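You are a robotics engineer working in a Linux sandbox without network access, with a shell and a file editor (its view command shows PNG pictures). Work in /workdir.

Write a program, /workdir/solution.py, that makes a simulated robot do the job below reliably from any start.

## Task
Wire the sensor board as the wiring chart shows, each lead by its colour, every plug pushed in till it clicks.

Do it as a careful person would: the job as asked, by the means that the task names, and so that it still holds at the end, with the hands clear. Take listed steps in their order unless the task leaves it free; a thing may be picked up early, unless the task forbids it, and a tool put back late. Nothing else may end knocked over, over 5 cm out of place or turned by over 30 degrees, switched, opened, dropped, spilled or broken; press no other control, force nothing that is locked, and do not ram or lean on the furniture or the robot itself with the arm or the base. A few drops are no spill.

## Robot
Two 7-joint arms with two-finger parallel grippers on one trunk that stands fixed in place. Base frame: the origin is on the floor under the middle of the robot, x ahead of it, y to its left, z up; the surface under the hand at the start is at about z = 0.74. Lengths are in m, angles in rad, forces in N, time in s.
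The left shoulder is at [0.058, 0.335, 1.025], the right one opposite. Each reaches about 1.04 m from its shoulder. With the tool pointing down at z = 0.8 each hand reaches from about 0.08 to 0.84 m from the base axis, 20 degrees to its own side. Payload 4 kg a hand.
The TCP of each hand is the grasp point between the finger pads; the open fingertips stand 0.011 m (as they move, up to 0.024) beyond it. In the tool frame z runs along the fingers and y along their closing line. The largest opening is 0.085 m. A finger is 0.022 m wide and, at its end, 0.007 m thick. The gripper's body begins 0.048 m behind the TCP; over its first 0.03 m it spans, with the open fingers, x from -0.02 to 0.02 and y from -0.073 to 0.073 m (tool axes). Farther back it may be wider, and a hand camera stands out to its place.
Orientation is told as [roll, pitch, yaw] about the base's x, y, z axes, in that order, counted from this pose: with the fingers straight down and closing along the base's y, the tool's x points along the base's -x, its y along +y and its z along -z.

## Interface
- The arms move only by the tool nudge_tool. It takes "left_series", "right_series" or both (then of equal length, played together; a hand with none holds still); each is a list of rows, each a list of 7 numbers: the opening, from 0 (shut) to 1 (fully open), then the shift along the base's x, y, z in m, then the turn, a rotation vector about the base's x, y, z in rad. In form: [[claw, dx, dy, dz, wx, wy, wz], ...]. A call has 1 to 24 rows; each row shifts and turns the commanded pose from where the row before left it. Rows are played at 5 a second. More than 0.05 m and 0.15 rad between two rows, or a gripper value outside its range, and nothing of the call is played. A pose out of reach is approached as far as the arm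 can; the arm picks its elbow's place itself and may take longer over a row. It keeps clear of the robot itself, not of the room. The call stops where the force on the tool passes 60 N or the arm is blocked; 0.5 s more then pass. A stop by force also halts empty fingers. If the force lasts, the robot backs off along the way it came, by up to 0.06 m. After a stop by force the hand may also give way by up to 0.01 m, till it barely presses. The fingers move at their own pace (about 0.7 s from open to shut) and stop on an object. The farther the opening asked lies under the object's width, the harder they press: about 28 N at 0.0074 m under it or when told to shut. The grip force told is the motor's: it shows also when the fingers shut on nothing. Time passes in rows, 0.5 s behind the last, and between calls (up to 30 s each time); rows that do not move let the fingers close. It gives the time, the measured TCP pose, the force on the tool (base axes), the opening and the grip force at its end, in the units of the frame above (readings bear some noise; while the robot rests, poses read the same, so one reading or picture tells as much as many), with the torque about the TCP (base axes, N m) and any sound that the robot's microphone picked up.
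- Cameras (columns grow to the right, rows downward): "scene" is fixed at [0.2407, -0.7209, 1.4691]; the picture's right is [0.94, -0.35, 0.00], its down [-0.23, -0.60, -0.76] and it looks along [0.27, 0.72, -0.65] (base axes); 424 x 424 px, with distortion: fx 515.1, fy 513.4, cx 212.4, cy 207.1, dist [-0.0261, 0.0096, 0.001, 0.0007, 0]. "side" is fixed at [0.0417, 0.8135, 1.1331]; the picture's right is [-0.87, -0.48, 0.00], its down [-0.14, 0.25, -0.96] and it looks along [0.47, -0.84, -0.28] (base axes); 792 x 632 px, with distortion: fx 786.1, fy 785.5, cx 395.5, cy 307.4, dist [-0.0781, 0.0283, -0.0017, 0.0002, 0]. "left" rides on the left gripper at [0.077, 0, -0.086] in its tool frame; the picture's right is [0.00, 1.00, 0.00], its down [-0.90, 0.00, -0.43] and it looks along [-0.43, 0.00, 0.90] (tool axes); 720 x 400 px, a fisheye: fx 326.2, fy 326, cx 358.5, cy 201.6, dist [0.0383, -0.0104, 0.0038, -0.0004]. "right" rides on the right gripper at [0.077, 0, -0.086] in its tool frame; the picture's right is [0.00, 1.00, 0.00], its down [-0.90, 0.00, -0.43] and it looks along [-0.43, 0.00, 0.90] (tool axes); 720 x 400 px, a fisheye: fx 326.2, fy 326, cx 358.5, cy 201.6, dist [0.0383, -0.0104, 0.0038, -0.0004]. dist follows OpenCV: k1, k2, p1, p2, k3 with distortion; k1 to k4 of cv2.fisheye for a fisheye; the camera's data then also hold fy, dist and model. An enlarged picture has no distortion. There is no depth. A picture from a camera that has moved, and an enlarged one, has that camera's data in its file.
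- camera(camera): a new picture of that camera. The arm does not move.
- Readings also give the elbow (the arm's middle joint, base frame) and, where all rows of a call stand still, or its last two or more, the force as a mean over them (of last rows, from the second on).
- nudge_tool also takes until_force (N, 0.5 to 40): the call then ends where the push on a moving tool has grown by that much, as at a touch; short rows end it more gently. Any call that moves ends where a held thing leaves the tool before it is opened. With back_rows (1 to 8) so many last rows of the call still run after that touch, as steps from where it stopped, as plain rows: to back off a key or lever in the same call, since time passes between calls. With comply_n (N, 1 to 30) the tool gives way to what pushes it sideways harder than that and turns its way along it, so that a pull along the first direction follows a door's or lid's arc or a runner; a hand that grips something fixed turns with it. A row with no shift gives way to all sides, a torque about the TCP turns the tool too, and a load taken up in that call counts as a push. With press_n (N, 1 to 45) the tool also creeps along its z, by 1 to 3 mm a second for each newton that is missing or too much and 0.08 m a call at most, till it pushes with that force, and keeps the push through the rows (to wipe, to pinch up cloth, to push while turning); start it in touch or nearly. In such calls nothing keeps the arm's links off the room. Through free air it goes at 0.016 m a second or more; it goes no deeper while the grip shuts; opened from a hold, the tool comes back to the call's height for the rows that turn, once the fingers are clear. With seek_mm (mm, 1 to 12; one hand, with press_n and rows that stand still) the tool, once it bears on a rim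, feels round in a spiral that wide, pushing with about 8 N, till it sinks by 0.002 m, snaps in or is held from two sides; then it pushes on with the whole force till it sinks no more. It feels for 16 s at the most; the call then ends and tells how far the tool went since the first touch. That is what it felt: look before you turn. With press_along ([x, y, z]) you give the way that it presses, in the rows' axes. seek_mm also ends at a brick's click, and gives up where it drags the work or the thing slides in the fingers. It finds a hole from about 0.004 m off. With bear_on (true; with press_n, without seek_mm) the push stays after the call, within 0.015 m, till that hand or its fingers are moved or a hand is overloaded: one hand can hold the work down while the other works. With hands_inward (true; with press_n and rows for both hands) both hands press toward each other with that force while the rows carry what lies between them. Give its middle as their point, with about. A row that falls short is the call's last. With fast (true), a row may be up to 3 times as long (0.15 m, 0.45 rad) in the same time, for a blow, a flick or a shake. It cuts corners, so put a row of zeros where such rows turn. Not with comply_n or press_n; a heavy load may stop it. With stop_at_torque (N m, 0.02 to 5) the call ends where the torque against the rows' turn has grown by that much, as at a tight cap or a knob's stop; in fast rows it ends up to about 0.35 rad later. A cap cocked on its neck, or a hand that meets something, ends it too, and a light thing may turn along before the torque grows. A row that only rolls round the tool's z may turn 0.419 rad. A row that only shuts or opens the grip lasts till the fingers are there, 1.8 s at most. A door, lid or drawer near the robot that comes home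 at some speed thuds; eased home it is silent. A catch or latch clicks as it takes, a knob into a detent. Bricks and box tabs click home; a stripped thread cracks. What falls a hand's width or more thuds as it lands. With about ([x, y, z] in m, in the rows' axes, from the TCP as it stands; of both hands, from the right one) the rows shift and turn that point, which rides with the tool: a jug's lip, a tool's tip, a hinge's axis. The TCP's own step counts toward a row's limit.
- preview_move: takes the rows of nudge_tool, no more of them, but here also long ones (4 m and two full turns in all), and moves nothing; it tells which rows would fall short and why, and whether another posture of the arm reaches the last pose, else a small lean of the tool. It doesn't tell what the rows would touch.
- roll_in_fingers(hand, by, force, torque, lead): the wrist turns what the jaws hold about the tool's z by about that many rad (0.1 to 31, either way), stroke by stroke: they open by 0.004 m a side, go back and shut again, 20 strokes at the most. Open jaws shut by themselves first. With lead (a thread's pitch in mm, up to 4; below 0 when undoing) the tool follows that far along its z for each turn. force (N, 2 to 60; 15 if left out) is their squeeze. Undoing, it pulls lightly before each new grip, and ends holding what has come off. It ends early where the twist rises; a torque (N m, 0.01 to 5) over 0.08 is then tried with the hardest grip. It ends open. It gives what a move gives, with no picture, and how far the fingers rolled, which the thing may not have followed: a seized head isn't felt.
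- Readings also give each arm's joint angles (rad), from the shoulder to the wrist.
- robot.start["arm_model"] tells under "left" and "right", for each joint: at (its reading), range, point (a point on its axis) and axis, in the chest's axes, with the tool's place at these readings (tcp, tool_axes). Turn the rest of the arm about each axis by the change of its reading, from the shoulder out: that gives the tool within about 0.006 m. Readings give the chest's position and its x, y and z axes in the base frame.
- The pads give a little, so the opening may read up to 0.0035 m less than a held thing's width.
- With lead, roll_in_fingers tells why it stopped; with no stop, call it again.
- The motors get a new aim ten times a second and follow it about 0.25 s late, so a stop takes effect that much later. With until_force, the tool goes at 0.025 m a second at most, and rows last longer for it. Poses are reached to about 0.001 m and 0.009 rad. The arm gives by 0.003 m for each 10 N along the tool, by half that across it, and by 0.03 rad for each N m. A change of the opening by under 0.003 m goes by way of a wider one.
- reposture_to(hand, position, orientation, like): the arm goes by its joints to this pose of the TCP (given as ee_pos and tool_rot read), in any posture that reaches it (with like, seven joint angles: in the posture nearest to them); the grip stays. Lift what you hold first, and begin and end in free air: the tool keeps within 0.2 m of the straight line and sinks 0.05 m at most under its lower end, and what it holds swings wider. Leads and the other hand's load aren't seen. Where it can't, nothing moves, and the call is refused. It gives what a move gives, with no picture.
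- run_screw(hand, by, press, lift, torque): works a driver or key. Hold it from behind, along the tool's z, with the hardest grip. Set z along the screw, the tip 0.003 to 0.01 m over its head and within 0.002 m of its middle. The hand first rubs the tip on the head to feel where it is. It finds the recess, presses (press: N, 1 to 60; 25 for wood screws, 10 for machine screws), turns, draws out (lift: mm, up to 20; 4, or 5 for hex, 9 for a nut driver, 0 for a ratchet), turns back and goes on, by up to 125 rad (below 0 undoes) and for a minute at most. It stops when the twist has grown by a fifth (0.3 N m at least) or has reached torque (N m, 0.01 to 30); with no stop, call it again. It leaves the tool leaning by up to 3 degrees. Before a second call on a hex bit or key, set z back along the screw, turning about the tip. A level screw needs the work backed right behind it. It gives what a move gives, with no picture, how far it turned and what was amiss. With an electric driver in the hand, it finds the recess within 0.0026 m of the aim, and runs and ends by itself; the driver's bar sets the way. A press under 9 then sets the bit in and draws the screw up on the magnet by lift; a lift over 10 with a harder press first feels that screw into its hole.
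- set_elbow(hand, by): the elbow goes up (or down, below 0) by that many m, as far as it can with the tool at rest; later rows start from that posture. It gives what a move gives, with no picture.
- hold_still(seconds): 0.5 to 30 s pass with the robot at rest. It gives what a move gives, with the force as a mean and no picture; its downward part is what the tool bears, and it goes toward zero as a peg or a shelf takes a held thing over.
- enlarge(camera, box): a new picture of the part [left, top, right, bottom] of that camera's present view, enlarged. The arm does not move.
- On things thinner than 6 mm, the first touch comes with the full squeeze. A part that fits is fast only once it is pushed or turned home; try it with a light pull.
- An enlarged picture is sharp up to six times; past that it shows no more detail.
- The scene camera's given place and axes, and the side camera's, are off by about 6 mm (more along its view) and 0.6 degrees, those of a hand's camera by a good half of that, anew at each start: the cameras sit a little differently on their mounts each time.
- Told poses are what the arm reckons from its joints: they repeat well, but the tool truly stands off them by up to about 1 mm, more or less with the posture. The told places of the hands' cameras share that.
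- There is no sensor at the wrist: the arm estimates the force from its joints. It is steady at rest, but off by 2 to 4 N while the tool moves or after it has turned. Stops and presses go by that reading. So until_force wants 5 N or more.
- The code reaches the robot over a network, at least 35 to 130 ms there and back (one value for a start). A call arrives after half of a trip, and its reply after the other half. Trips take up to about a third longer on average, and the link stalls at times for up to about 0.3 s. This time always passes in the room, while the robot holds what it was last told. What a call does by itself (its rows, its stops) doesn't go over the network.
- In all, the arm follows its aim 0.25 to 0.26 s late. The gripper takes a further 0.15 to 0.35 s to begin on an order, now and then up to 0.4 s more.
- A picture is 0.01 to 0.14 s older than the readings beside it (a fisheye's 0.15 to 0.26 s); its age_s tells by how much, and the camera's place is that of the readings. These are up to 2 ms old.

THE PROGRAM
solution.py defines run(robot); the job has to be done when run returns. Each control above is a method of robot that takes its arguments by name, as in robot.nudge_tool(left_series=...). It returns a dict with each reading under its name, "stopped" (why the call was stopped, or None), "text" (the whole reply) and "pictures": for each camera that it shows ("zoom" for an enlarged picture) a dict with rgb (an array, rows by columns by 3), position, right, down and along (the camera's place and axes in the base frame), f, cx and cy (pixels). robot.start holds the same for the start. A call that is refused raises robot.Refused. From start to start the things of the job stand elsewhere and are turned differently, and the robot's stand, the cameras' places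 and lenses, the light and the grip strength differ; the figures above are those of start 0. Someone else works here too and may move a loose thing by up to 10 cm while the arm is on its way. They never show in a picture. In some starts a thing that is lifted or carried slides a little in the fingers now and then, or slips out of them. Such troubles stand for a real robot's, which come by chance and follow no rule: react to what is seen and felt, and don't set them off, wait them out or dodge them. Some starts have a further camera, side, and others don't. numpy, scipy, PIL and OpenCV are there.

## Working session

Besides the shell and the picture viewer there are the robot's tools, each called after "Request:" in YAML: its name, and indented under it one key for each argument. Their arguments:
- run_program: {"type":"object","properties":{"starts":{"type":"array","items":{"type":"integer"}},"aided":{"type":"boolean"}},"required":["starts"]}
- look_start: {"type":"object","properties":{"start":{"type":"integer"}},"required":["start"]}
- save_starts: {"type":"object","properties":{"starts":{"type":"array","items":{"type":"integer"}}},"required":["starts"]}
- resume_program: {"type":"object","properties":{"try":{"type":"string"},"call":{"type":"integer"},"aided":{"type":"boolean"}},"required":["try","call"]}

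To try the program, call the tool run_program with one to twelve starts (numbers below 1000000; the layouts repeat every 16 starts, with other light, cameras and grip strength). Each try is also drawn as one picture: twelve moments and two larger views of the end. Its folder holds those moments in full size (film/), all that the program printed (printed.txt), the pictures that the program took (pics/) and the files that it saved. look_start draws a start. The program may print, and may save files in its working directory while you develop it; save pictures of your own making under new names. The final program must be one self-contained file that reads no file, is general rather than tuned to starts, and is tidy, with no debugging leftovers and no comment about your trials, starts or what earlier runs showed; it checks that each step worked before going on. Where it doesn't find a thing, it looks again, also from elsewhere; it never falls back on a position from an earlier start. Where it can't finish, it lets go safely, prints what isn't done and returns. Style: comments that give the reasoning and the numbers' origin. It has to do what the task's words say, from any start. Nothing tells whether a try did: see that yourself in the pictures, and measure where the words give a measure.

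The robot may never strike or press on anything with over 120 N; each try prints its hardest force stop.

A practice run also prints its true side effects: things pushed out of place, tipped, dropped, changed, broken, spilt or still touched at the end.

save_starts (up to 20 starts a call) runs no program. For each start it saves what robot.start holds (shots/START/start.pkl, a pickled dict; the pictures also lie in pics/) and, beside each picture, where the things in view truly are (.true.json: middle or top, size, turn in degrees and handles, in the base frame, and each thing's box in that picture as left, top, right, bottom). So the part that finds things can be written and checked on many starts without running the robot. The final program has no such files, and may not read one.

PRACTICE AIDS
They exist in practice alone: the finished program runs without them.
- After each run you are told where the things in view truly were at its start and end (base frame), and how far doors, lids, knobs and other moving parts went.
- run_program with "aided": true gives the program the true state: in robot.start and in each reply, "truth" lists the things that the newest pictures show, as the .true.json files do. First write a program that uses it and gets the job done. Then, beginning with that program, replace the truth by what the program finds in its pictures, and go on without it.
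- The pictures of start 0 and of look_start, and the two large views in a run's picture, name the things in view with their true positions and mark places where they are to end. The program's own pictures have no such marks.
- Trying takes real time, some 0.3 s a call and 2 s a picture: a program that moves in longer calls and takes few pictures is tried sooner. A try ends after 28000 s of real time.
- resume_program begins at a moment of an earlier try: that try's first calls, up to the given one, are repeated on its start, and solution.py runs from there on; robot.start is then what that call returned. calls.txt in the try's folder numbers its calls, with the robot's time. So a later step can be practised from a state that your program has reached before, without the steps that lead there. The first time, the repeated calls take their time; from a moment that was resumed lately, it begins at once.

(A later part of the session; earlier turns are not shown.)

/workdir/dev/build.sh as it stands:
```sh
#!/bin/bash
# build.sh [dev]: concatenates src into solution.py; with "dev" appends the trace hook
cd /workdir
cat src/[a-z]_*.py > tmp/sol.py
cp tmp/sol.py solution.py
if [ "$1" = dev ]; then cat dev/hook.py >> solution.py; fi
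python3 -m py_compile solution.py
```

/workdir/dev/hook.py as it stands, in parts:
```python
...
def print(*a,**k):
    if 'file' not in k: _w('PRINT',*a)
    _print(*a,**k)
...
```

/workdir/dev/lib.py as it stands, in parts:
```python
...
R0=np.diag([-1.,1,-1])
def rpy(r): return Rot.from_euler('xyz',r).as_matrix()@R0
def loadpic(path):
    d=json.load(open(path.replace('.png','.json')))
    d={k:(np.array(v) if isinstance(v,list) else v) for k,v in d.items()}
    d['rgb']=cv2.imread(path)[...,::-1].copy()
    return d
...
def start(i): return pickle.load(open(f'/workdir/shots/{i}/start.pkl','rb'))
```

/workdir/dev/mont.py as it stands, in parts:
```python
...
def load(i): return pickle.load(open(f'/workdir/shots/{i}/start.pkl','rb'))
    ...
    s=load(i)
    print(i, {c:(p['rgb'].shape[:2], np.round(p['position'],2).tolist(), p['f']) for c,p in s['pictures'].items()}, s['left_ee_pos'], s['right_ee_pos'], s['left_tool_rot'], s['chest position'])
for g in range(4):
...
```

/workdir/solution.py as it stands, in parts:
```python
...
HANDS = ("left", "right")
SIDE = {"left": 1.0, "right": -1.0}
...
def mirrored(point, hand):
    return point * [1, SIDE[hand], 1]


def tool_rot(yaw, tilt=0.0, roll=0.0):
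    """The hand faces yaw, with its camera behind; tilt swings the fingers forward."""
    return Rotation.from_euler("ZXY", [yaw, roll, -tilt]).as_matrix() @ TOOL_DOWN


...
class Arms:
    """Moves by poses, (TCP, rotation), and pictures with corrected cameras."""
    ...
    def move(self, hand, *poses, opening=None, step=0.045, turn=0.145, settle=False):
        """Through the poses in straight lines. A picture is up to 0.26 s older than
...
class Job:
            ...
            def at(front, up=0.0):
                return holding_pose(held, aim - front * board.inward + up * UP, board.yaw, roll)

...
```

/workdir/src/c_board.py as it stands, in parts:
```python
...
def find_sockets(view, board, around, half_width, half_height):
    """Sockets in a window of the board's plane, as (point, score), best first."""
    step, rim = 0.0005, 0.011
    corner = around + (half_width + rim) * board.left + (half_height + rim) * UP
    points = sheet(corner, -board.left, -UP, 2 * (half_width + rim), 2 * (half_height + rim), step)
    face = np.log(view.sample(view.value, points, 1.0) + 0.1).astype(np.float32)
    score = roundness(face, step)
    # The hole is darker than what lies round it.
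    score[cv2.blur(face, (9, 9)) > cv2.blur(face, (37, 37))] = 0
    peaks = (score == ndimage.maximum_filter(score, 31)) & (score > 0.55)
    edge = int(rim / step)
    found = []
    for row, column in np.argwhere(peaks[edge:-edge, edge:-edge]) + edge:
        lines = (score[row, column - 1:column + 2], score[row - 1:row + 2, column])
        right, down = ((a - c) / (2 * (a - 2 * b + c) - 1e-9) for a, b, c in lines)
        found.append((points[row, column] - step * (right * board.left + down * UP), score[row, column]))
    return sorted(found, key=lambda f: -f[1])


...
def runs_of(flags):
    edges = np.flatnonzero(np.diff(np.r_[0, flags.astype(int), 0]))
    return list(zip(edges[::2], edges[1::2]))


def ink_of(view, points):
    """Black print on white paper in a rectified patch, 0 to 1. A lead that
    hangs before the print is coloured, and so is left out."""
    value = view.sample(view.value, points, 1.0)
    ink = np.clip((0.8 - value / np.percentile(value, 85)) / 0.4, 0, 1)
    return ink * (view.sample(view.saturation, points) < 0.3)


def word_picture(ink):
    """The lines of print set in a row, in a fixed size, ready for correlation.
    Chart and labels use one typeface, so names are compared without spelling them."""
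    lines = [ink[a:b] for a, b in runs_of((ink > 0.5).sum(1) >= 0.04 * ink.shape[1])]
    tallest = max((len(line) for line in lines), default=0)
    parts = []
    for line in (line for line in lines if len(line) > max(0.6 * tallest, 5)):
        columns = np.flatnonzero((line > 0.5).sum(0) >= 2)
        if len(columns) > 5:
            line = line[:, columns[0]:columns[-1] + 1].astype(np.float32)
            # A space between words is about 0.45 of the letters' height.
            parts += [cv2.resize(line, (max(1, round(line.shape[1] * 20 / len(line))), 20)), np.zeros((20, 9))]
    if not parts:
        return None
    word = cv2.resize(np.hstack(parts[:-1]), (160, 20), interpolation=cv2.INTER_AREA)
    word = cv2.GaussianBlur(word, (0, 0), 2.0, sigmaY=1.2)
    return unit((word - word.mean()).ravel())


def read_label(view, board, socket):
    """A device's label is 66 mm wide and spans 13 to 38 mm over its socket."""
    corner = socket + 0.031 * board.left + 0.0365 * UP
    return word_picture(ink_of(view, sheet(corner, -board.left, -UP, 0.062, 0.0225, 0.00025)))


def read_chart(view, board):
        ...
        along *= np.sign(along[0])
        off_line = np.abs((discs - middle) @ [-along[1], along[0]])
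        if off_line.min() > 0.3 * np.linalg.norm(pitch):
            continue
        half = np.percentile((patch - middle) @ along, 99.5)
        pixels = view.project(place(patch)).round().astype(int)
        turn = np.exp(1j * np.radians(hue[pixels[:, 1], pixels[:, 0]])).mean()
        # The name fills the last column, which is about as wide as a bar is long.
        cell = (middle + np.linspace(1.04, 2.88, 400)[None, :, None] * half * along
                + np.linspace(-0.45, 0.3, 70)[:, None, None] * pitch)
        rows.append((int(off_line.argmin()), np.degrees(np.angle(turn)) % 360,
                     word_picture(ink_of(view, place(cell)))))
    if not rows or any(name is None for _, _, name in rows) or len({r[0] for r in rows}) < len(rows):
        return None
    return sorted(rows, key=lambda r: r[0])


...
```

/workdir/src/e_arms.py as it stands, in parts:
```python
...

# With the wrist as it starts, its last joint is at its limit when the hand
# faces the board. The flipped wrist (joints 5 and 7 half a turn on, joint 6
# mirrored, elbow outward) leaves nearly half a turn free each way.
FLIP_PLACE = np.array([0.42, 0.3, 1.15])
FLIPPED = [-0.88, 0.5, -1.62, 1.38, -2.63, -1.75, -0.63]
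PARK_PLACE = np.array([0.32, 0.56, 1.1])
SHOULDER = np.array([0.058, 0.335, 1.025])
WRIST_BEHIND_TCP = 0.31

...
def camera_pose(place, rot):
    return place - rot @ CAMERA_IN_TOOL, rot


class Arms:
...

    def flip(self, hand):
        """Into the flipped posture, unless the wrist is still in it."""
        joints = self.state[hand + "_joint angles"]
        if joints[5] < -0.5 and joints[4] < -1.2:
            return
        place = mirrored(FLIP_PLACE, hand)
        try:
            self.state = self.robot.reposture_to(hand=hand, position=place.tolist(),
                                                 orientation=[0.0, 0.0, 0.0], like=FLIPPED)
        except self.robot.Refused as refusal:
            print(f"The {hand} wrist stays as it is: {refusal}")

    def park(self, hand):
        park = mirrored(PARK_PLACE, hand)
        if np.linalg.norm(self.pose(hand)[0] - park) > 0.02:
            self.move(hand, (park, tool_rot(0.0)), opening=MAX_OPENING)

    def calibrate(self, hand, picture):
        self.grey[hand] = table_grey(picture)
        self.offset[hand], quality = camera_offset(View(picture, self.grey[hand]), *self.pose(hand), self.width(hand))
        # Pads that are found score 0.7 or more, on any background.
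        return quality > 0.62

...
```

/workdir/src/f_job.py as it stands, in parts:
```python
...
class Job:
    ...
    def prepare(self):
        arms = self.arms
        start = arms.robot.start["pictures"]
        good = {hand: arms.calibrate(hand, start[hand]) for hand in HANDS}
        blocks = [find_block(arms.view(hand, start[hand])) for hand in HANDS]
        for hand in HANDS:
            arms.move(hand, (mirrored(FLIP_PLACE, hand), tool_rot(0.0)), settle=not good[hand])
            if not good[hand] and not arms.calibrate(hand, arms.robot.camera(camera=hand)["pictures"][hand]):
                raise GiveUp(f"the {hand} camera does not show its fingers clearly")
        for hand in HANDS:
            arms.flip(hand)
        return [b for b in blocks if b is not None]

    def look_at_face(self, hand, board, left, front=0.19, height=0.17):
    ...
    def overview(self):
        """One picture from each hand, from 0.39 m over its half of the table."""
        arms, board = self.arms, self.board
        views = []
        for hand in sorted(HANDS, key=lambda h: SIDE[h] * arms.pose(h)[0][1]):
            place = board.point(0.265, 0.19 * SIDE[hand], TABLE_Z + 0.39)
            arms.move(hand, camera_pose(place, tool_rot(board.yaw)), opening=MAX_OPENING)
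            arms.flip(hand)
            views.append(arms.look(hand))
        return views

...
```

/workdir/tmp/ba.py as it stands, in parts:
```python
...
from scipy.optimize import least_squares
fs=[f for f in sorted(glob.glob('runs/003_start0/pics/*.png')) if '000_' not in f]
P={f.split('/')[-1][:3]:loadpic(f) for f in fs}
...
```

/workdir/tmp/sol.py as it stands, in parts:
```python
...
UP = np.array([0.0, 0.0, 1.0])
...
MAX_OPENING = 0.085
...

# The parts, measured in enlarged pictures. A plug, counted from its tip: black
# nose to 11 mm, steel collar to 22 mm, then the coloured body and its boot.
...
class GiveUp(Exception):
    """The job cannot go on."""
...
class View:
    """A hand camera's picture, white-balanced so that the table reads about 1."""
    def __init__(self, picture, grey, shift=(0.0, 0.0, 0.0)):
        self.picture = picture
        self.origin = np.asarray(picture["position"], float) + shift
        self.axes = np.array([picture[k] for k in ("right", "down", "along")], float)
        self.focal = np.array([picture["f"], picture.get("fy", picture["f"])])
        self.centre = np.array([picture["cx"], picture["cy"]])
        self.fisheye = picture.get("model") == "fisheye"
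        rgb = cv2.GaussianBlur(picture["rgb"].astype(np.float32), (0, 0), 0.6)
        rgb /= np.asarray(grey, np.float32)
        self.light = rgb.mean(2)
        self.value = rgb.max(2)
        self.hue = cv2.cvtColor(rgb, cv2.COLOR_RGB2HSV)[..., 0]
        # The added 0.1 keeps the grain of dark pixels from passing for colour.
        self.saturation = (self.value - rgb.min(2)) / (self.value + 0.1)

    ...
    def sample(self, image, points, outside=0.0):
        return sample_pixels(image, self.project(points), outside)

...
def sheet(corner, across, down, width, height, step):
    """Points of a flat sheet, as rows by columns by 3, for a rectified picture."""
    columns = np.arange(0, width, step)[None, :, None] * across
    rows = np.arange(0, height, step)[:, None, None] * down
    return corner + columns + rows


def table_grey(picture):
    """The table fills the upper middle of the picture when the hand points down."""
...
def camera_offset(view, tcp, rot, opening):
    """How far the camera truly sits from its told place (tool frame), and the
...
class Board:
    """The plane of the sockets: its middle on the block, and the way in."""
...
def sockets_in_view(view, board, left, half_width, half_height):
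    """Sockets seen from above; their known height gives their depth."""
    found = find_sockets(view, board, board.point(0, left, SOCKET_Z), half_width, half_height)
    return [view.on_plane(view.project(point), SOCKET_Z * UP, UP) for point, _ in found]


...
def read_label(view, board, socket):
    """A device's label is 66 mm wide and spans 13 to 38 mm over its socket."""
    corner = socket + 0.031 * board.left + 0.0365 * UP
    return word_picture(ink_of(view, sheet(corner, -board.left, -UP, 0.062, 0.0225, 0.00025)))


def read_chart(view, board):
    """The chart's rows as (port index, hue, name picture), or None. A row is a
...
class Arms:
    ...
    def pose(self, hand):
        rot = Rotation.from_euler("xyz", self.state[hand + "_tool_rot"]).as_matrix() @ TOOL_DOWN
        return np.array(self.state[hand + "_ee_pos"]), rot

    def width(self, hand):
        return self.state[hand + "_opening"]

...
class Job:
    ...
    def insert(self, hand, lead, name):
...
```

View /workdir/tmp/m.png

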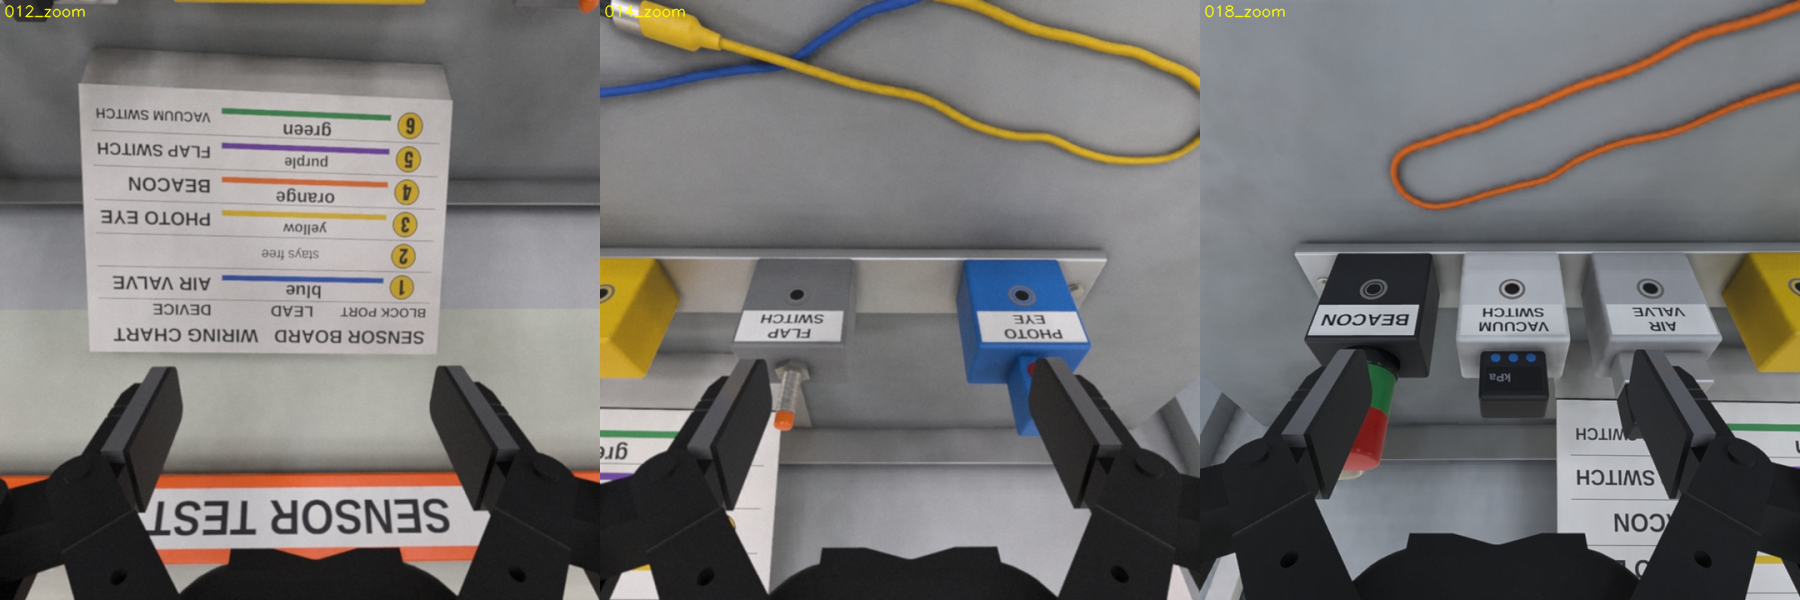

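```bash
cd /workdir && cat > dev/off.py <<'E'
"""offline access to a run: views with corrected cameras"""
import sys, pickle, glob, numpy as np, cv2, json
sys.path[:0]=['/workdir/dev','/workdir/tmp']
from lib import loadpic, rpy
import sol as S
class Run:
    def __init__(s,folder):
        s.f=glob.glob(f'/workdir/runs/{folder}*')[0]; s.log=pickle.load(open(s.f+'/log.pkl','rb'))
        st=s.log[0][2]; s.grey={}; s.off={}
        for h in S.HANDS:
            p=loadpic(f'{s.f}/pics/000_{h}.png'); s.grey[h]=S.table_grey(p)
            s.off[h],q=S.camera_offset(S.View(p,s.grey[h]),np.array(st[h+'_ee_pos']),rpy(st[h+'_tool_rot']),st[h+'_opening'])
        files=[x for x in sorted(glob.glob(s.f+'/pics/*.png')) if '/000_' not in x]
        pos={x:np.array(json.load(open(x[:-3]+'json'))['position']) for x in files}
        s.shots=[]; state=st; used=set()
        for n,(name,kw,rep) in enumerate(s.log):
            if 'left_ee_pos' in rep: state=rep
            if name in('camera','enlarge'):
                p=list(rep['pictures'].values())[0]; key=list(rep['pictures'])[0]
                c=[x for x in files if x not in used and x.endswith(key+'.png') and np.abs(pos[x]-p['position']).max()<2e-4]
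                if c: used.add(c[0]); s.shots.append((n,kw['camera'],c[0],state))
    def pose(s,i):
        n,h,f,st=s.shots[i]; return np.array(st[h+'_ee_pos']),rpy(st[h+'_tool_rot'])
    def view(s,i):
        n,h,f,st=s.shots[i]
        return S.View(loadpic(f),s.grey[h],s.pose(i)[1]@s.off[h])
    def find(s,num):
        return [i for i,x in enumerate(s.shots) if x[2].split('/')[-1].startswith(f'{num:03d}_')][0]
    def v(s,num): return s.view(s.find(num))
E
cat > tmp/t1.py <<'E'
import sys; sys.path.insert(0,'/workdir/dev')
from off import *
r=Run('006')
print([(n,h,f[-12:]) for n,h,f,_ in r.shots])
b=S.Board([0.5619,-0.0017],0.004)
inks=[]
wp=S.word_picture
def spy(ink):
    inks.append(ink); return wp(ink)
S.word_picture=spy
rows=S.read_chart(r.v(12),b)
print([(p,round(h)) for p,h,_ in rows])
labels=[]
for n,left in((14,.29),(18,-.29)):
    v=r.v(n)
    for s in S.sockets_in_view(v,b,left,.16,.012):
        l=S.read_label(v,b,s); print(s.round(4),l is not None)
        if l is not None: labels.append(l)
print((np.array([x[2] for x in rows])@np.array(labels).T).round(2))
W=max(i.shape[1] for i in inks)
im=np.vstack([np.pad(i,((3,3),(0,W-i.shape[1])),constant_values=.5) for i in inks])
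ws=np.vstack([np.pad(x.reshape(20,160),3) for x in [x[2] for x in rows]+labels]); ws=cv2.resize(ws,None,fx=3,fy=3); ws=(ws-ws.min())/np.ptp(ws)
H=max(len(im),len(ws))
cv2.imwrite('tmp/m.png',255*np.hstack([np.pad(im,((0,H-len(im)),(0,0))),np.pad(ws,((0,H-len(ws)),(0,0)))]))
E
python3 tmp/t1.py
```

```text
[(5, 'left', '008_left.png'), (8, 'left', '012_zoom.png'), (10, 'left', '014_zoom.png'), (13, 'right', '018_zoom.png'), (16, 'left', '022_zoom.png'), (19, 'right', '026_zoom.png'), (22, 'left', '030_zoom.png'), (25, 'right', '034_zoom.png')]
[(0, 225), (2, 45), (3, 19), (4, 268), (5, 133)]
[0.5615 0.3741 0.79  ] True
[0.5617 0.2182 0.79  ] True
[0.5519 0.4063 0.79  ] False
[ 0.5599 -0.19    0.79  ] True
[ 0.5602 -0.2851  0.79  ] True
[ 0.5604 -0.3803  0.79  ] True
[[-0.07  0.04  0.76 -0.09  0.  ]
 [ 0.24  0.18 -0.07  0.1   0.12]
 [ 0.26  0.16  0.04  0.05  0.12]
 [ 0.19  0.14 -0.06  0.12  0.05]
 [ 0.17  0.15 -0.06  0.08  0.03]][ WARN:0@1.404] global loadsave.cpp:1063 imwrite_ Unsupported depth image for selected encoder is fallbacked to CV_8U.
```

View /workdir/tmp/m.png

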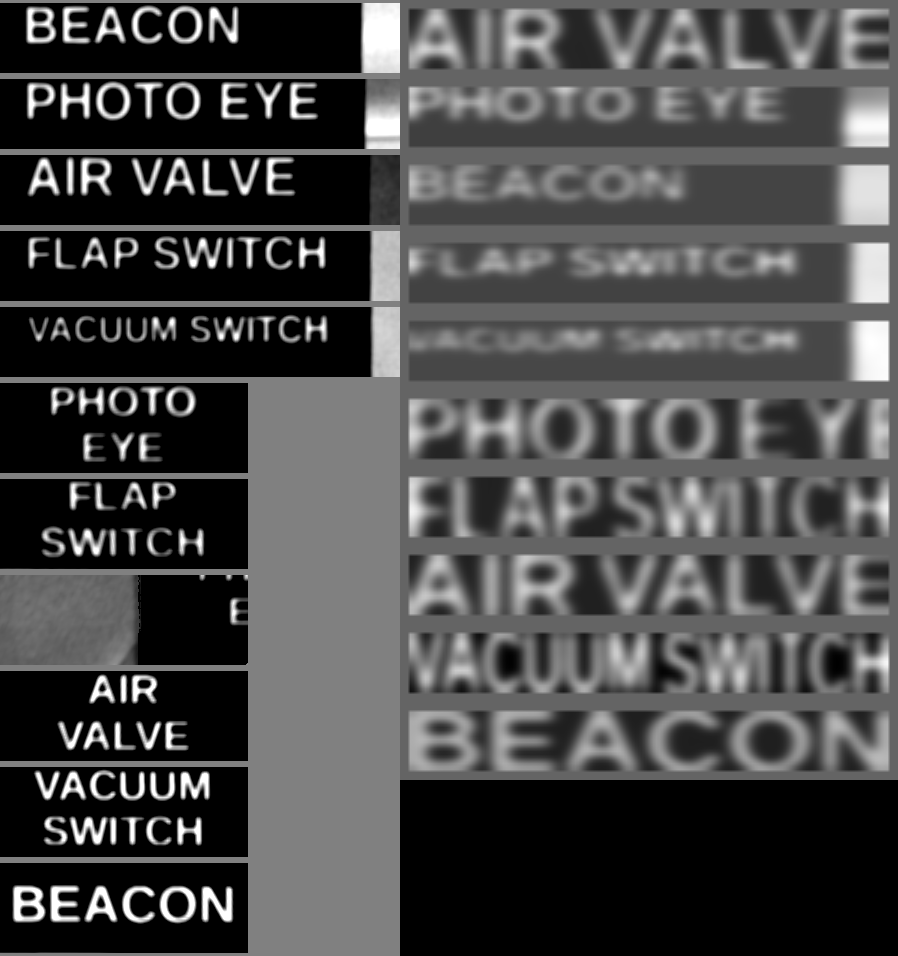

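```bash
cd /workdir && python3 - <<'E'
import re
p='src/c_board.py'; s=open(p).read()
s=s.replace('''    ink = np.clip((0.8 - value / np.percentile(value, 85)) / 0.4, 0, 1)
    return ink * (view.sample(view.saturation, points) < 0.3)
''','''    ink = np.clip((0.85 - value / np.percentile(value, 85)) / 0.35, 0, 1)
    ink *= view.sample(view.saturation, points) < 0.3
    # What is dark at the patch's ends lies beyond the paper's edge.
    _, labels = cv2.connectedComponents((ink > 0.25).astype(np.uint8))
    return ink * ~np.isin(labels, np.r_[0, labels[:, 0], labels[:, -1]])
''')
s=s.replace('''    lines = [ink[a:b] for a, b in runs_of((ink > 0.5).sum(1) >= 0.04 * ink.shape[1])]''','''    lines = [ink[a:b] for a, b in runs_of((ink > 0.4).sum(1) >= 0.03 * ink.shape[1])]''')
s=s.replace("columns = np.flatnonzero((line > 0.5).sum(0) >= 2)","columns = np.flatnonzero((line > 0.4).sum(0) >= 2)")
s=s.replace("np.linspace(1.04, 2.88, 400)","np.linspace(1.04, 2.7, 360)").replace("np.linspace(-0.45, 0.3, 70)","np.linspace(-0.55, 0.15, 66)")
s=s.replace('''    corner = socket + 0.031 * board.left + 0.0365 * UP
    return word_picture(ink_of(view, sheet(corner, -board.left, -UP, 0.062, 0.0225, 0.00025)))''','''    corner = socket + 0.032 * board.left + 0.0372 * UP
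    return word_picture(ink_of(view, sheet(corner, -board.left, -UP, 0.064, 0.023, 0.00025)))''')
s=s.replace("(score > 0.55)","(score > 0.7)")
open(p,'w').write(s)
E
dev/build.sh dev; python3 tmp/t1.py 2>&1 | grep -v WARN
```

```text
[(5, 'left', '008_left.png'), (8, 'left', '012_zoom.png'), (10, 'left', '014_zoom.png'), (13, 'right', '018_zoom.png'), (16, 'left', '022_zoom.png'), (19, 'right', '026_zoom.png'), (22, 'left', '030_zoom.png'), (25, 'right', '034_zoom.png')]
[(0, 225), (2, 45), (3, 19), (4, 268), (5, 133)]
[0.5615 0.3741 0.79  ] True
[0.5617 0.2182 0.79  ] True
[ 0.5599 -0.19    0.79  ] True
[ 0.5602 -0.2851  0.79  ] True
[ 0.5604 -0.3803  0.79  ] True
[[ 0.25 -0.02  0.96 -0.08 -0.02]
 [ 0.91  0.11  0.15 -0.01  0.14]
 [ 0.08 -0.04 -0.06  0.07  0.99]
 [ 0.09  0.77  0.03  0.08 -0.03]
 [-0.03  0.12 -0.03  0.9   0.05]]
```

View /workdir/tmp/m.png

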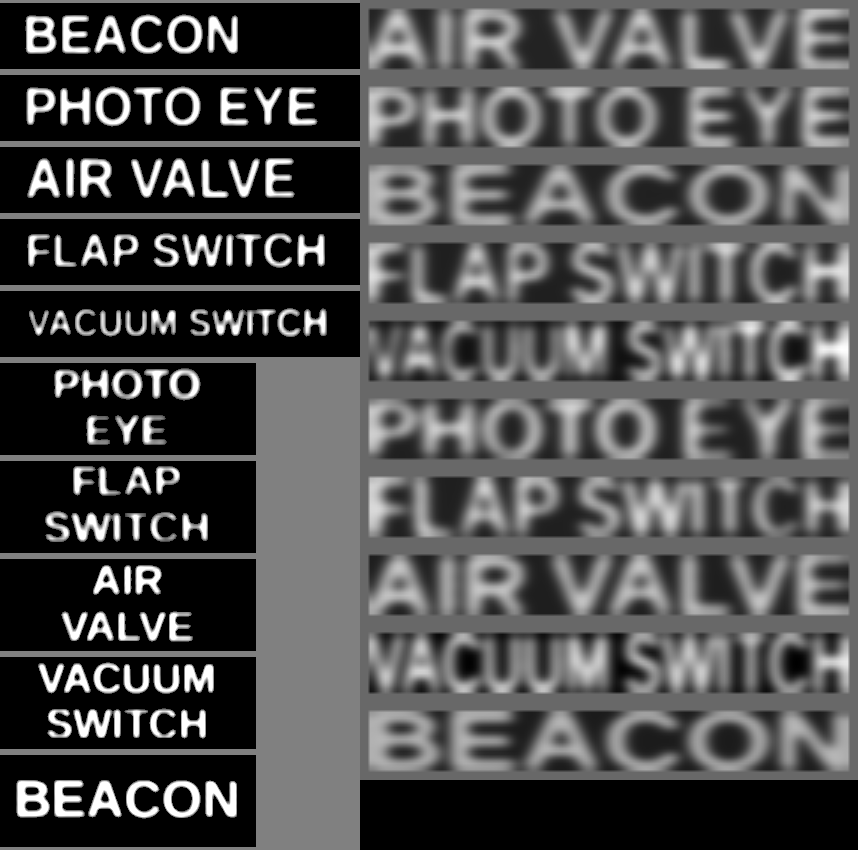

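```bash
cd /workdir && ls tmp runs; python3 - <<'E'
import sys; sys.path.insert(0,'dev')
from lib import *
s=start(0)
for h in('left',):
    m=s['arm_model'][h]; print(m if not isinstance(m,dict) else {k:v for k,v in m.items()})
for i in range(16):
    s=start(i); print(i,s['left_ee_pos'],s['right_ee_pos'],s['left_joint angles'],s['chest position'])
E
```

```text
runs:
002_start0
003_start0
004_start0
006_start0

tmp:
a.png
ba.pkl
ba.py
ba2.pkl
ba2.py
fing.py
m.png
side0.png
side1.png
side2.png
side3.png
sol.py
t.py
t1.py
{'at': [-0.43145, 0.41417, -0.92677, 1.42401, 0.33214, 1.46398, 2.65307], 'range': [[-3.05433, 3.05433], [-2.19911, 2.19911], [-3.05433, 3.05433], [0.03491, 2.53073], [-3.05433, 3.05433], [-2.04204, 2.04204], [-3.05433, 3.05433]], 'point': [[0.06, 0.33, -0.1284], [0.0578, 0.3349, 0.0], [0.132, 0.3761, 0.1926], [0.2062, 0.4061, 0.3872], [0.3867, 0.3034, 0.3674], [0.4796, 0.2538, 0.3563], [0.48, 0.2539, 0.1888]], 'axis': [[0.0, 0.0, -1.0], [-0.4182, 0.9083, 0.0], [0.3655, 0.1683, 0.9155], [0.4139, 0.8515, -0.3218], [0.8782, -0.4666, -0.105], [0.4694, 0.883, 0.0025], [0.0026, 0.0015, -1.0]], 'slides': [False, False, False, False, False, False, False], 'tcp': [0.4803, 0.2541, 0.0468], 'tool_axes': [[-1.0, 0.0002, -0.0026], [0.0002, 1.0, 0.0015], [0.0026, 0.0015, -1.0]]}
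0 [0.4803, 0.2543, 1.0717] [0.4446, -0.1181, 1.0641] [-0.431, 0.414, -0.927, 1.424, 0.332, 1.464, 2.653] [-0.0001, 0.0001, 1.0249]
1 [0.5057, 0.201, 1.0456] [0.4018, -0.2245, 1.0951] [-0.237, 0.508, -0.86, 1.368, 0.382, 1.435, 2.531] [-0.0001, 0.0002, 1.0246]
2 [0.4084, 0.2122, 1.117] [0.4348, -0.149, 1.1278] [-0.63, 0.447, -1.473, 1.466, 0.445, 1.623, 2.334] [0.0, -0.0, 1.0248]
3 [0.416, 0.1949, 1.0948] [0.4399, -0.1338, 1.0469] [0.033, 0.188, -0.401, 1.508, 0.073, 1.461, 2.704] [0.0001, 0.0, 1.0247]
4 [0.453, 0.2992, 1.1112] [0.3714, -0.0575, 1.1297] [-0.485, 0.267, -0.757, 1.415, 0.185, 1.532, 2.882] [0.0, 0.0, 1.0249]
5 [0.4182, 0.1908, 1.1114] [0.5131, -0.1784, 1.0234] [-0.187, 0.234, -0.719, 1.443, 0.152, 1.522, 2.616] [-0.0001, -0.0001, 1.0249]
6 [0.4892, 0.2376, 1.0673] [0.442, -0.1269, 1.0413] [-0.117, 0.349, -0.475, 1.403, 0.159, 1.426, 2.784] [-0.0002, 0.0002, 1.0247]
7 [0.5355, 0.3398, 1.0238] [0.4432, -0.1214, 1.0713] [-0.681, 0.764, -1.34, 1.372, 0.74, 1.559, 2.553] [-0.0001, -0.0001, 1.0248]
8 [0.5057, 0.1984, 1.0297] [0.425, -0.1757, 1.1252] [-0.234, 0.522, -0.857, 1.401, 0.393, 1.395, 2.517] [-0.0001, -0.0001, 1.0249]
9 [0.4579, 0.2924, 1.0994] [0.4477, -0.1052, 1.0992] [-0.407, 0.269, -0.67, 1.433, 0.166, 1.497, 2.883] [-0.0001, -0.0, 1.0248]
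10 [0.4449, 0.3135, 1.1037] [0.5354, -0.093, 1.0219] [-0.855, 0.576, -1.562, 1.457, 0.579, 1.66, 2.492] [0.0001, 0.0001, 1.0245]
11 [0.4204, 0.1864, 1.1214] [0.4245, -0.1781, 1.1223] [0.098, 0.195, -0.356, 1.41, 0.07, 1.546, 2.695] [0.0, 0.0001, 1.0249]
12 [0.4399, 0.1341, 1.0753] [0.4237, -0.1782, 1.1157] [0.105, 0.325, -0.524, 1.419, 0.162, 1.442, 2.515] [-0.0, 0.0001, 1.025]
13 [0.4346, 0.1485, 1.0759] [0.4789, -0.2575, 1.078] [-0.007, 0.316, -0.637, 1.449, 0.187, 1.438, 2.51] [-0.0, -0.0, 1.0248]
14 [0.4325, 0.1568, 1.0567] [0.431, -0.1616, 1.063] [0.042, 0.293, -0.529, 1.52, 0.148, 1.368, 2.56] [-0.0, 0.0002, 1.0247]
15 [0.4399, 0.1328, 1.0487] [0.4189, -0.1893, 1.1143] [0.147, 0.332, -0.463, 1.489, 0.148, 1.358, 2.524] [0.0001, -0.0, 1.0247]
```

```bash
cd /workdir && cat > dev/kin.py <<'E'
import sys; sys.path.insert(0,'/workdir/dev')
from lib import *
from scipy.optimize import least_squares
class Arm:
    def __init__(s,hand,st=None):
        st=st or start(0); m=st['arm_model'][hand]; s.m=m; s.at=np.array(m['at']); s.p=np.array(m['point']); s.a=np.array(m['axis']); s.c=np.array(st['chest position']); s.rng=np.array(m['range'])
    def fk(s,q,links=False):
        R=np.eye(3); t=np.zeros(3); pts=[]
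        for i in range(7):
            pts.append(R@s.p[i]+t+s.c)
            Q=Rot.from_rotvec(s.a[i]*(q[i]-s.at[i])).as_matrix(); t=t+R@(s.p[i]-Q@s.p[i]); R=R@Q
        tcp=R@s.m['tcp']+t+s.c; T=R@np.array(s.m['tool_axes']).T
        return (tcp,T,np.array(pts)) if links else (tcp,T)
    def ik(s,pos,rot,like):
        like=np.array(like,float)
        def f(q):
            p,T=s.fk(q); return np.r_[100*(p-pos),30*Rot.from_matrix(T@rot.T).as_rotvec(),0.02*(q-like)]
        r=least_squares(f,np.clip(like,s.rng[:,0]+1e-3,s.rng[:,1]-1e-3),bounds=(s.rng[:,0],s.rng[:,1])); return r.x,np.abs(r.fun[:6]).max()
E
cat > tmp/t2.py <<'E'
import sys; sys.path.insert(0,'/workdir/dev')
from kin import *
A=Arm('left')
F=[-0.88, 0.5, -1.62, 1.38, -2.63, -1.75, -0.63]
def test(q0,q1):
    P=np.array([A.fk(q0+(q1-q0)*t)[0] for t in np.linspace(0,1,41)])
    a,b=P[0],P[-1]; d=b-a; t=np.clip((P-a)@d/max(d@d,1e-9),0,1)
    return np.linalg.norm(P-a-t[:,None]*d,axis=1).max().round(3),(min(a[2],b[2])-P[:,2].min()).round(3)
q1,e=A.ik(np.array([.42,.3,1.15]),R0,F); print(q1.round(2),e)
print(test(A.at,q1))
for pos in([.2,.335,.85],[.25,.335,.85],[.3,.335,.9],[.3,.5,.9],[.3,.2,.9],[.35,.335,.95]):
    q,e=A.ik(np.array(pos),R0,[0,.2,0,2,0,.5,2.9]); print(pos,q.round(2),round(e,3))
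E
python3 tmp/t2.py; grep -n -i -B1 -A3 repost runs/003_start0/solution.py runs/004_start0/solution.py | head -50; grep -n repost runs/00[34]_start0/calls.txt
```

```text
[-0.88  0.5  -1.61  1.38 -2.63 -1.76 -0.64] 3.0523926931569606e-07
(np.float64(0.445), np.float64(0.0))
[0.2, 0.335, 0.85] [-1.25  0.45 -1.54  2.53  0.63  0.77  2.34] 1.998
[0.25, 0.335, 0.85] [-1.1   0.6  -1.5   2.53  0.9   0.8   2.03] 0.084
[0.3, 0.335, 0.9] [-0.61  0.11 -0.62  2.32  0.1   0.73  3.05] 0.0
[0.3, 0.5, 0.9] [-1.58  0.5  -1.29  2.17  0.62  0.92  3.05] 0.0
[0.3, 0.2, 0.9] [ 0.32  0.15 -0.2   2.25  0.04  0.74  2.6 ] 0.0
[0.35, 0.335, 0.95] [-0.62  0.13 -0.65  2.1   0.09  0.95  3.05] 0.0
runs/003_start0/solution.py-26-        try:
runs/003_start0/solution.py:27:            r=robot.reposture_to(hand=h,position=[0.42,0.3*sg,1.15],orientation=[0,0,0],like=q.tolist()); b.last=r
runs/003_start0/solution.py-28-            print(r['text'])
runs/003_start0/solution.py-29-        except robot.Refused as e: print('refused',e)
runs/003_start0/solution.py-30-    b.move('right',[0.35,-0.45,1.1],rpy([0,0,0]))
--
runs/004_start0/solution.py-28-    for h,sg in (('left',1),('right',-1)):
runs/004_start0/solution.py:29:        b.last=robot.reposture_to(hand=h,position=[0.42,0.3*sg,1.15],orientation=[0,0,0],like=[-0.88,0.5,-1.62,1.38,-2.63,-1.75,-0.63]); b.show(h,'flip')
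runs/004_start0/solution.py-30-    def do(h,c,yaw,key,step=False):
runs/004_start0/solution.py-31-        d=np.array([np.cos(yaw),np.sin(yaw),0]); R=rpy([0,-TILT,yaw])
runs/004_start0/solution.py-32-        G=np.array(c)-0.007*d; G[2]=0.7475
runs/003_start0/calls.txt:3:3 21.1 s reposture_to
runs/003_start0/calls.txt:6:6 41.3 s reposture_to
runs/004_start0/calls.txt:1:1 18.5 s reposture_to
runs/004_start0/calls.txt:2:2 31.3 s reposture_to
```

```bash
cd /workdir && cat src/[a-e]_*.py > solution.py && cat >> solution.py <<'E'
def run(robot):
    a=Arms(robot)
    def show(h,t): print(h[0],t,round(a.state['time'],1),np.round(a.state[h+'_joint angles'],2).tolist(),a.state[h+'_elbow'])
    for h in HANDS:
        a.move(h,(mirrored(np.array([0.47,0.33,1.05]),h),tool_rot(-0.2*SIDE[h]*0,0.8))); show(h,'at')
        q=np.array(a.state[h+'_joint angles']); q[4]-=np.pi*np.sign(q[4]); q[5]*=-1; q[6]-=np.pi*np.sign(q[6])
        try:
            a.state=robot.reposture_to(hand=h,position=a.state[h+'_ee_pos'],orientation=a.state[h+'_tool_rot'],like=q.tolist()); show(h,'flipped')
        except robot.Refused as e: print('refused',e)
        a.move(h,(mirrored(np.array([0.42,0.3,1.15]),h),tool_rot(0))); show(h,'down')
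E
```

```text
(no output)
```

Request:
run_program:
  starts: [0,7,10]
  aided: true

```text
start 0: the program ran to its end; ended at 31 s after 6 calls; force stops 0; side effects: none; picture: runs/007_start0/film.png
truly, at the start (base frame, m): yellow lead middle [0.434, 0.34, 0.743]; yellow plug middle [0.363, 0.18, 0.748], turned -178.0 degrees; yellow plug middle [0.412, 0.175, 0.748], turned -160.0 degrees; purple lead middle [0.323, -0.176, 0.743]; purple plug middle [0.269, -0.014, 0.747], turned -169.0 degrees; purple plug middle [0.31, -0.005, 0.747], turned -169.0 degrees; blue lead middle [0.386, 0.241, 0.745]; blue plug middle [0.414, 0.064, 0.747], turned 12.0 degrees; blue plug middle [0.447, 0.095, 0.747], turned 4.0 degrees; green lead middle [0.305, 0.252, 0.743]; green plug middle [0.275, 0.084, 0.747], turned 177.0 degrees; green plug middle [0.317, 0.082, 0.747], turned 177.0 degrees; orange lead middle [0.464, -0.233, 0.743]; orange plug middle [0.382, -0.083, 0.747], turned -159.0 degrees; orange plug middle [0.421, -0.067, 0.747], turned -159.0 degrees; wiring chart middle [0.805, -0.035, 0.903], turned -92.0 degrees
truly, at the end (base frame, m): yellow lead middle [0.434, 0.34, 0.743]; yellow plug middle [0.363, 0.18, 0.748], turned -178.0 degrees; yellow plug middle [0.412, 0.175, 0.748], turned -160.0 degrees; purple lead middle [0.323, -0.176, 0.743]; purple plug middle [0.269, -0.014, 0.747], turned -169.0 degrees; purple plug middle [0.31, -0.005, 0.747], turned -169.0 degrees; blue lead middle [0.386, 0.241, 0.745]; blue plug middle [0.414, 0.064, 0.747], turned 12.0 degrees; blue plug middle [0.447, 0.095, 0.747], turned 4.0 degrees; green lead middle [0.305, 0.252, 0.743]; green plug middle [0.275, 0.084, 0.747],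 turned 177.0 degrees; green plug middle [0.317, 0.082, 0.747], turned 177.0 degrees; orange lead middle [0.464, -0.233, 0.743]; orange plug middle [0.382, -0.083, 0.747], turned -159.0 degrees; orange plug middle [0.421, -0.067, 0.747], turned -159.0 degrees
l at 3.0 [-1.71, 0.42, -2.07, 2.31, 1.3, 0.56, 1.89] [0.0219, 0.4931, 1.411]
l flipped 12.9 [-1.7, 0.42, -2.07, 2.31, -1.83, -0.57, -1.27] [0.0239, 0.4951, 1.4099]
l down 14.9 [-0.88, 0.48, -1.6, 1.38, -2.65, -1.75, -0.62] [0.1719, 0.485, 1.4]
r at 17.0 [0.1, -0.18, 0.09, 2.33, 0.07, 0.19, 3.08] [-0.0139, -0.3429, 1.4388]
r flipped 27.3 [0.23, -0.19, 0.2, 2.34, -2.9, -0.2, -0.23] [-0.014, -0.3531, 1.4381]
r down 30.6 [2.13, -0.27, 1.74, 1.44, -2.87, -1.65, -0.35] [0.1281, -0.4152, 1.4319]

start 7: the program ran to its end; ended at 29 s after 6 calls; force stops 0; side effects: none; picture: runs/007_start7/film.png
truly, at the start (base frame, m): yellow lead middle [0.376, 0.292, 0.743]; yellow plug middle [0.403, 0.125, 0.747], turned -164.0 degrees; yellow plug middle [0.444, 0.134, 0.747], turned -164.0 degrees; purple lead middle [0.444, -0.13, 0.743]; purple plug middle [0.361, 0.021, 0.747], turned -160.0 degrees; purple plug middle [0.401, 0.034, 0.747], turned -158.0 degrees; blue lead middle [0.53, 0.282, 0.743]; blue plug middle [0.501, 0.114, 0.747], turned -3.0 degrees; blue plug middle [0.543, 0.111, 0.747], turned -2.0 degrees; green lead middle [0.29, 0.417, 0.743]; green plug middle [0.31, 0.235, 0.747], turned -170.0 degrees; green plug middle [0.347, 0.276, 0.748], turned -179.0 degrees; orange lead middle [0.432, -0.266, 0.745]; orange plug middle [0.501, -0.11, 0.748], turned 157.0 degrees; orange plug middle [0.527, -0.126, 0.748], turned -43.0 degrees; wiring chart middle [0.83, 0.04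, 0.903], turned -98.0 degrees
truly, at the end (base frame, m): yellow lead middle [0.376, 0.292, 0.743]; yellow plug middle [0.403, 0.125, 0.747], turned -164.0 degrees; yellow plug middle [0.444, 0.134, 0.747], turned -164.0 degrees; purple lead middle [0.444, -0.13, 0.743]; purple plug middle [0.361, 0.021, 0.747], turned -160.0 degrees; purple plug middle [0.401, 0.034, 0.747], turned -158.0 degrees; blue lead middle [0.53, 0.282, 0.743]; blue plug middle [0.501, 0.114, 0.747], turned -3.0 degrees; blue plug middle [0.543, 0.111, 0.747], turned -2.0 degrees; green lead middle [0.29, 0.417, 0.743]; green plug middle [0.31, 0.235, 0.747], turned -170.0 degrees; green plug middle [0.347, 0.276, 0.748], turned -179.0 degrees; orange lead middle [0.432, -0.266, 0.745]; orange plug middle [0.501, -0.11, 0.748], turned 157.0 degrees; orange plug middle [0.527, -0.126, 0.748], turned -43.0 degrees
l at 1.9 [-1.79, 0.38, -2.09, 2.31, 1.25, 0.48, 1.94] [0.0121, 0.473, 1.4178]
l flipped 11.7 [-1.76, 0.4, -2.08, 2.32, -1.86, -0.51, -1.23] [0.015, 0.4829, 1.4139]
l down 13.8 [-0.87, 0.46, -1.55, 1.38, -2.67, -1.74, -0.59] [0.1671, 0.4758, 1.4048]
r at 15.9 [0.09, -0.18, 0.08, 2.33, 0.08, 0.19, 3.06] [-0.013, -0.342, 1.4389]
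r flipped 26.1 [0.22, -0.18, 0.18, 2.33, -2.88, -0.2, -0.26] [-0.0131, -0.3518, 1.4391]
r down 29.4 [2.15, -0.22, 1.84, 1.44, -2.92, -1.63, -0.3] [0.1189, -0.3959, 1.436]

start 10: the program ran to its end; ended at 30 s after 6 calls; force stops 0; side effects: none; picture: runs/007_start10/film.png
truly, at the start (base frame, m): yellow lead middle [0.495, 0.28, 0.744]; yellow plug middle [0.442, 0.116, 0.747], turned 172.0 degrees; yellow plug middle [0.478, 0.113, 0.747], turned 171.0 degrees; purple lead middle [0.469, -0.197, 0.745]; purple plug middle [0.366, -0.06, 0.747], turned -149.0 degrees; purple plug middle [0.403, -0.04, 0.747], turned -151.0 degrees; blue lead middle [0.545, 0.258, 0.744]; blue plug middle [0.529, 0.091, 0.747], turned -6.0 degrees; blue plug middle [0.567, 0.088, 0.747], turned 2.0 degrees; green lead middle [0.356, 0.366, 0.743]; green plug middle [0.386, 0.198, 0.747], turned -163.0 degrees; green plug middle [0.427, 0.21, 0.747], turned -163.0 degrees; orange lead middle [0.487, -0.178, 0.744]; orange plug middle [0.535, -0.016, 0.747], turned -15.0 degrees; orange plug middle [0.573, -0.03, 0.747], turned -21.0 degrees; wiring chart middle [0.871, -0.013, 0.903], turned -88.0 degrees
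truly, at the end (base frame, m): yellow lead middle [0.495, 0.28, 0.744]; yellow plug middle [0.442, 0.116, 0.747], turned 172.0 degrees; yellow plug middle [0.478, 0.113, 0.747], turned 171.0 degrees; purple lead middle [0.469, -0.197, 0.745]; purple plug middle [0.366, -0.06, 0.747], turned -149.0 degrees; purple plug middle [0.403, -0.04, 0.747], turned -151.0 degrees; blue lead middle [0.545, 0.258, 0.744]; blue plug middle [0.529, 0.091, 0.747], turned -6.0 degrees; blue plug middle [0.567, 0.088, 0.747], turned 2.0 degrees; green lead middle [0.356, 0.366, 0.743]; green plug middle [0.386, 0.198, 0.747], turned -163.0 degrees; green plug middle [0.427, 0.21, 0.747], turned -163.0 degrees; orange lead middle [0.487, -0.178, 0.744]; orange plug middle [0.535, -0.016, 0.747], turned -15.0 degrees; orange plug middle [0.573, -0.03, 0.747], turned -21.0 degrees
l at 1.9 [-1.73, 0.41, -2.08, 2.31, 1.28, 0.55, 1.91] [0.0199, 0.4888, 1.413]
l flipped 11.8 [-1.71, 0.43, -2.08, 2.31, -1.85, -0.57, -1.24] [0.022, 0.495, 1.4101]
l down 13.7 [-0.88, 0.48, -1.59, 1.38, -2.65, -1.74, -0.61] [0.17, 0.482, 1.402]
r at 15.9 [0.09, -0.18, 0.07, 2.34, 0.11, 0.19, 3.04] [-0.015, -0.3421, 1.4393]
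r flipped 26.2 [0.23, -0.19, 0.19, 2.34, -2.88, -0.19, -0.25] [-0.0131, -0.3531, 1.4391]
r down 29.6 [2.14, -0.26, 1.77, 1.43, -2.88, -1.65, -0.35] [0.127, -0.41, 1.433]
```

```bash
cd /workdir && python3 - <<'E'
p='src/e_arms.py'; s=open(p).read()
a=s.index('# With the wrist as it starts'); b=s.index('PARK_PLACE')
s=s[:a]+'''# With the wrist as it starts, its last joint is at its limit when the hand
# faces the board. The flipped wrist (joints 5 and 7 half a turn on, joint 6
# mirrored, elbow outward) leaves nearly half a turn free each way. The flip is
# made with the hand tilted almost into line with the forearm, where it is short.
FLIP_PLACE = np.array([0.47, 0.33, 1.05])
FLIP_TILT = 0.8
FLIPPED = [-1.7, 0.42, -2.07, 2.31, -1.83, -0.57, -1.27]
'''+s[b:]
a=s.index('    def flip('); b=s.index('    def park(')
s=s[:a]+'''    def flip(self, hand):
        """Into the flipped posture, unless shoulder and wrist are still in it."""
        for further in (0.0, 0.1, -0.1):
            joints = self.state[hand + "_joint angles"]
            if joints[1] > 0 > joints[5]:
                return
            self.move(hand, (mirrored(FLIP_PLACE, hand), tool_rot(0.0, FLIP_TILT + further)))
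            try:
                self.state = self.robot.reposture_to(hand=hand, position=self.state[hand + "_ee_pos"],
                                                     orientation=self.state[hand + "_tool_rot"], like=FLIPPED)
            except self.robot.Refused as refusal:
                print(f"The {hand} wrist did not flip: {refusal}.")

'''+s[b:]
open(p,'w').write(s)
p='src/f_job.py'; s=open(p).read()
s=s.replace('''        for hand in HANDS:
            arms.move(hand, (mirrored(FLIP_PLACE, hand), tool_rot(0.0)), settle=not good[hand])
            if not good[hand] and not arms.calibrate(hand, arms.robot.camera(camera=hand)["pictures"][hand]):
                raise GiveUp(f"the {hand} camera does not show its fingers clearly")
        for hand in HANDS:
            arms.flip(hand)
''','''        for hand in HANDS:
            if not good[hand]:
                arms.move(hand, (mirrored(FLIP_PLACE, hand), tool_rot(0.0)), settle=True)
                if not arms.calibrate(hand, arms.robot.camera(camera=hand)["pictures"][hand]):
                    raise GiveUp(f"the {hand} camera does not show its fingers clearly")
            arms.flip(hand)
''')
s=s.replace('''            arms.move(hand, camera_pose(place, tool_rot(board.yaw)), opening=MAX_OPENING)
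            arms.flip(hand)
''','''            arms.flip(hand)
            arms.move(hand, camera_pose(place, tool_rot(board.yaw)), opening=MAX_OPENING, settle=True)
''')
open(p,'w').write(s)
E
dev/build.sh dev
```

```text
(no output)
```

Request:
run_program:
  starts: [0]
  aided: true

```text
start 0: the program ran to its end; ended at 560 s after 285 calls; force stops 0; side effects: none; picture: runs/008_start0/film.png
truly, at the start (base frame, m): yellow lead middle [0.434, 0.34, 0.743]; yellow plug middle [0.363, 0.18, 0.748], turned -178.0 degrees; yellow plug middle [0.412, 0.175, 0.748], turned -160.0 degrees; purple lead middle [0.323, -0.176, 0.743]; purple plug middle [0.269, -0.014, 0.747], turned -169.0 degrees; purple plug middle [0.31, -0.005, 0.747], turned -169.0 degrees; blue lead middle [0.386, 0.241, 0.745]; blue plug middle [0.414, 0.064, 0.747], turned 12.0 degrees; blue plug middle [0.447, 0.095, 0.747], turned 4.0 degrees; green lead middle [0.305, 0.252, 0.743]; green plug middle [0.275, 0.084, 0.747], turned 177.0 degrees; green plug middle [0.317, 0.082, 0.747], turned 177.0 degrees; orange lead middle [0.464, -0.233, 0.743]; orange plug middle [0.382, -0.083, 0.747], turned -159.0 degrees; orange plug middle [0.421, -0.067, 0.747], turned -159.0 degrees; wiring chart middle [0.805, -0.035, 0.903], turned -92.0 degrees
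truly, at the end (base frame, m): yellow lead middle [0.406, 0.2, 0.756]; yellow plug middle [0.543, 0.017, 0.789], turned -99.0 degrees; yellow plug middle [0.542, 0.375, 0.789], turned -103.0 degrees; purple lead middle [0.39, 0.074, 0.764]; purple plug middle [0.543, 0.221, 0.789], turned 78.0 degrees; purple plug middle [0.543, -0.05, 0.789], turned 79.0 degrees; blue lead middle [0.402, -0.054, 0.76]; blue plug middle [0.543, -0.19, 0.789], turned -126.0 degrees; blue plug middle [0.543, 0.084, 0.79], turned -89.0 degrees; green lead middle [0.292, 0.022, 0.714]; green plug middle [0.175, 0.072, 0.494], turned -139.0 degrees; green plug middle [0.543, -0.085, 0.789], turned -100.0 degrees; orange lead middle [0.51, -0.197, 0.766]; orange plug middle [0.543, -0.016, 0.788], turned 106.0 degrees; orange plug middle [0.543, -0.38, 0.789], turned 75.0 degrees
Chart: the lead of hue 225 joins port 1 to the device -0.189 m left of the block.
Chart: the lead of hue 45 joins port 3 to the device +0.376 m left of the block.
Chart: the lead of hue 19 joins port 4 to the device -0.379 m left of the block.
Chart: the lead of hue 268 joins port 5 to the device +0.221 m left of the block.
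Chart: the lead of hue 133 joins port 6 to the device -0.284 m left of the block.
lead 1: clicked into port 1.
lead 1: clicked into the device for port 1.
lead 4: clicked into the device for port 4.
Setback: the right hand was stopped: stopped in row 11 (right hand): the held thing left the tool; the commanded pose is now the measured one.
lead 4: clicked into port 4.
lead 3: clicked into the device for port 3.
Setback: the left hand was stopped: stopped in row 12 (left hand): the held thing left the tool; the commanded pose is now the measured one.
lead 3: clicked into port 3.
Setback: the fingers met something beside the plug of lead 6.
Setback: the fingers met something beside the plug of lead 6.
Setback: the plug of lead 5 is not in the fingers.
lead 5: clicked into port 5.
lead 5: clicked into the device for port 5.
Setback: the fingers met something beside the plug of lead 6.
Setback: the fingers met something beside the plug of lead 6.
lead 6: clicked into port 6.
Not done: the device for port 6
real s 832
```

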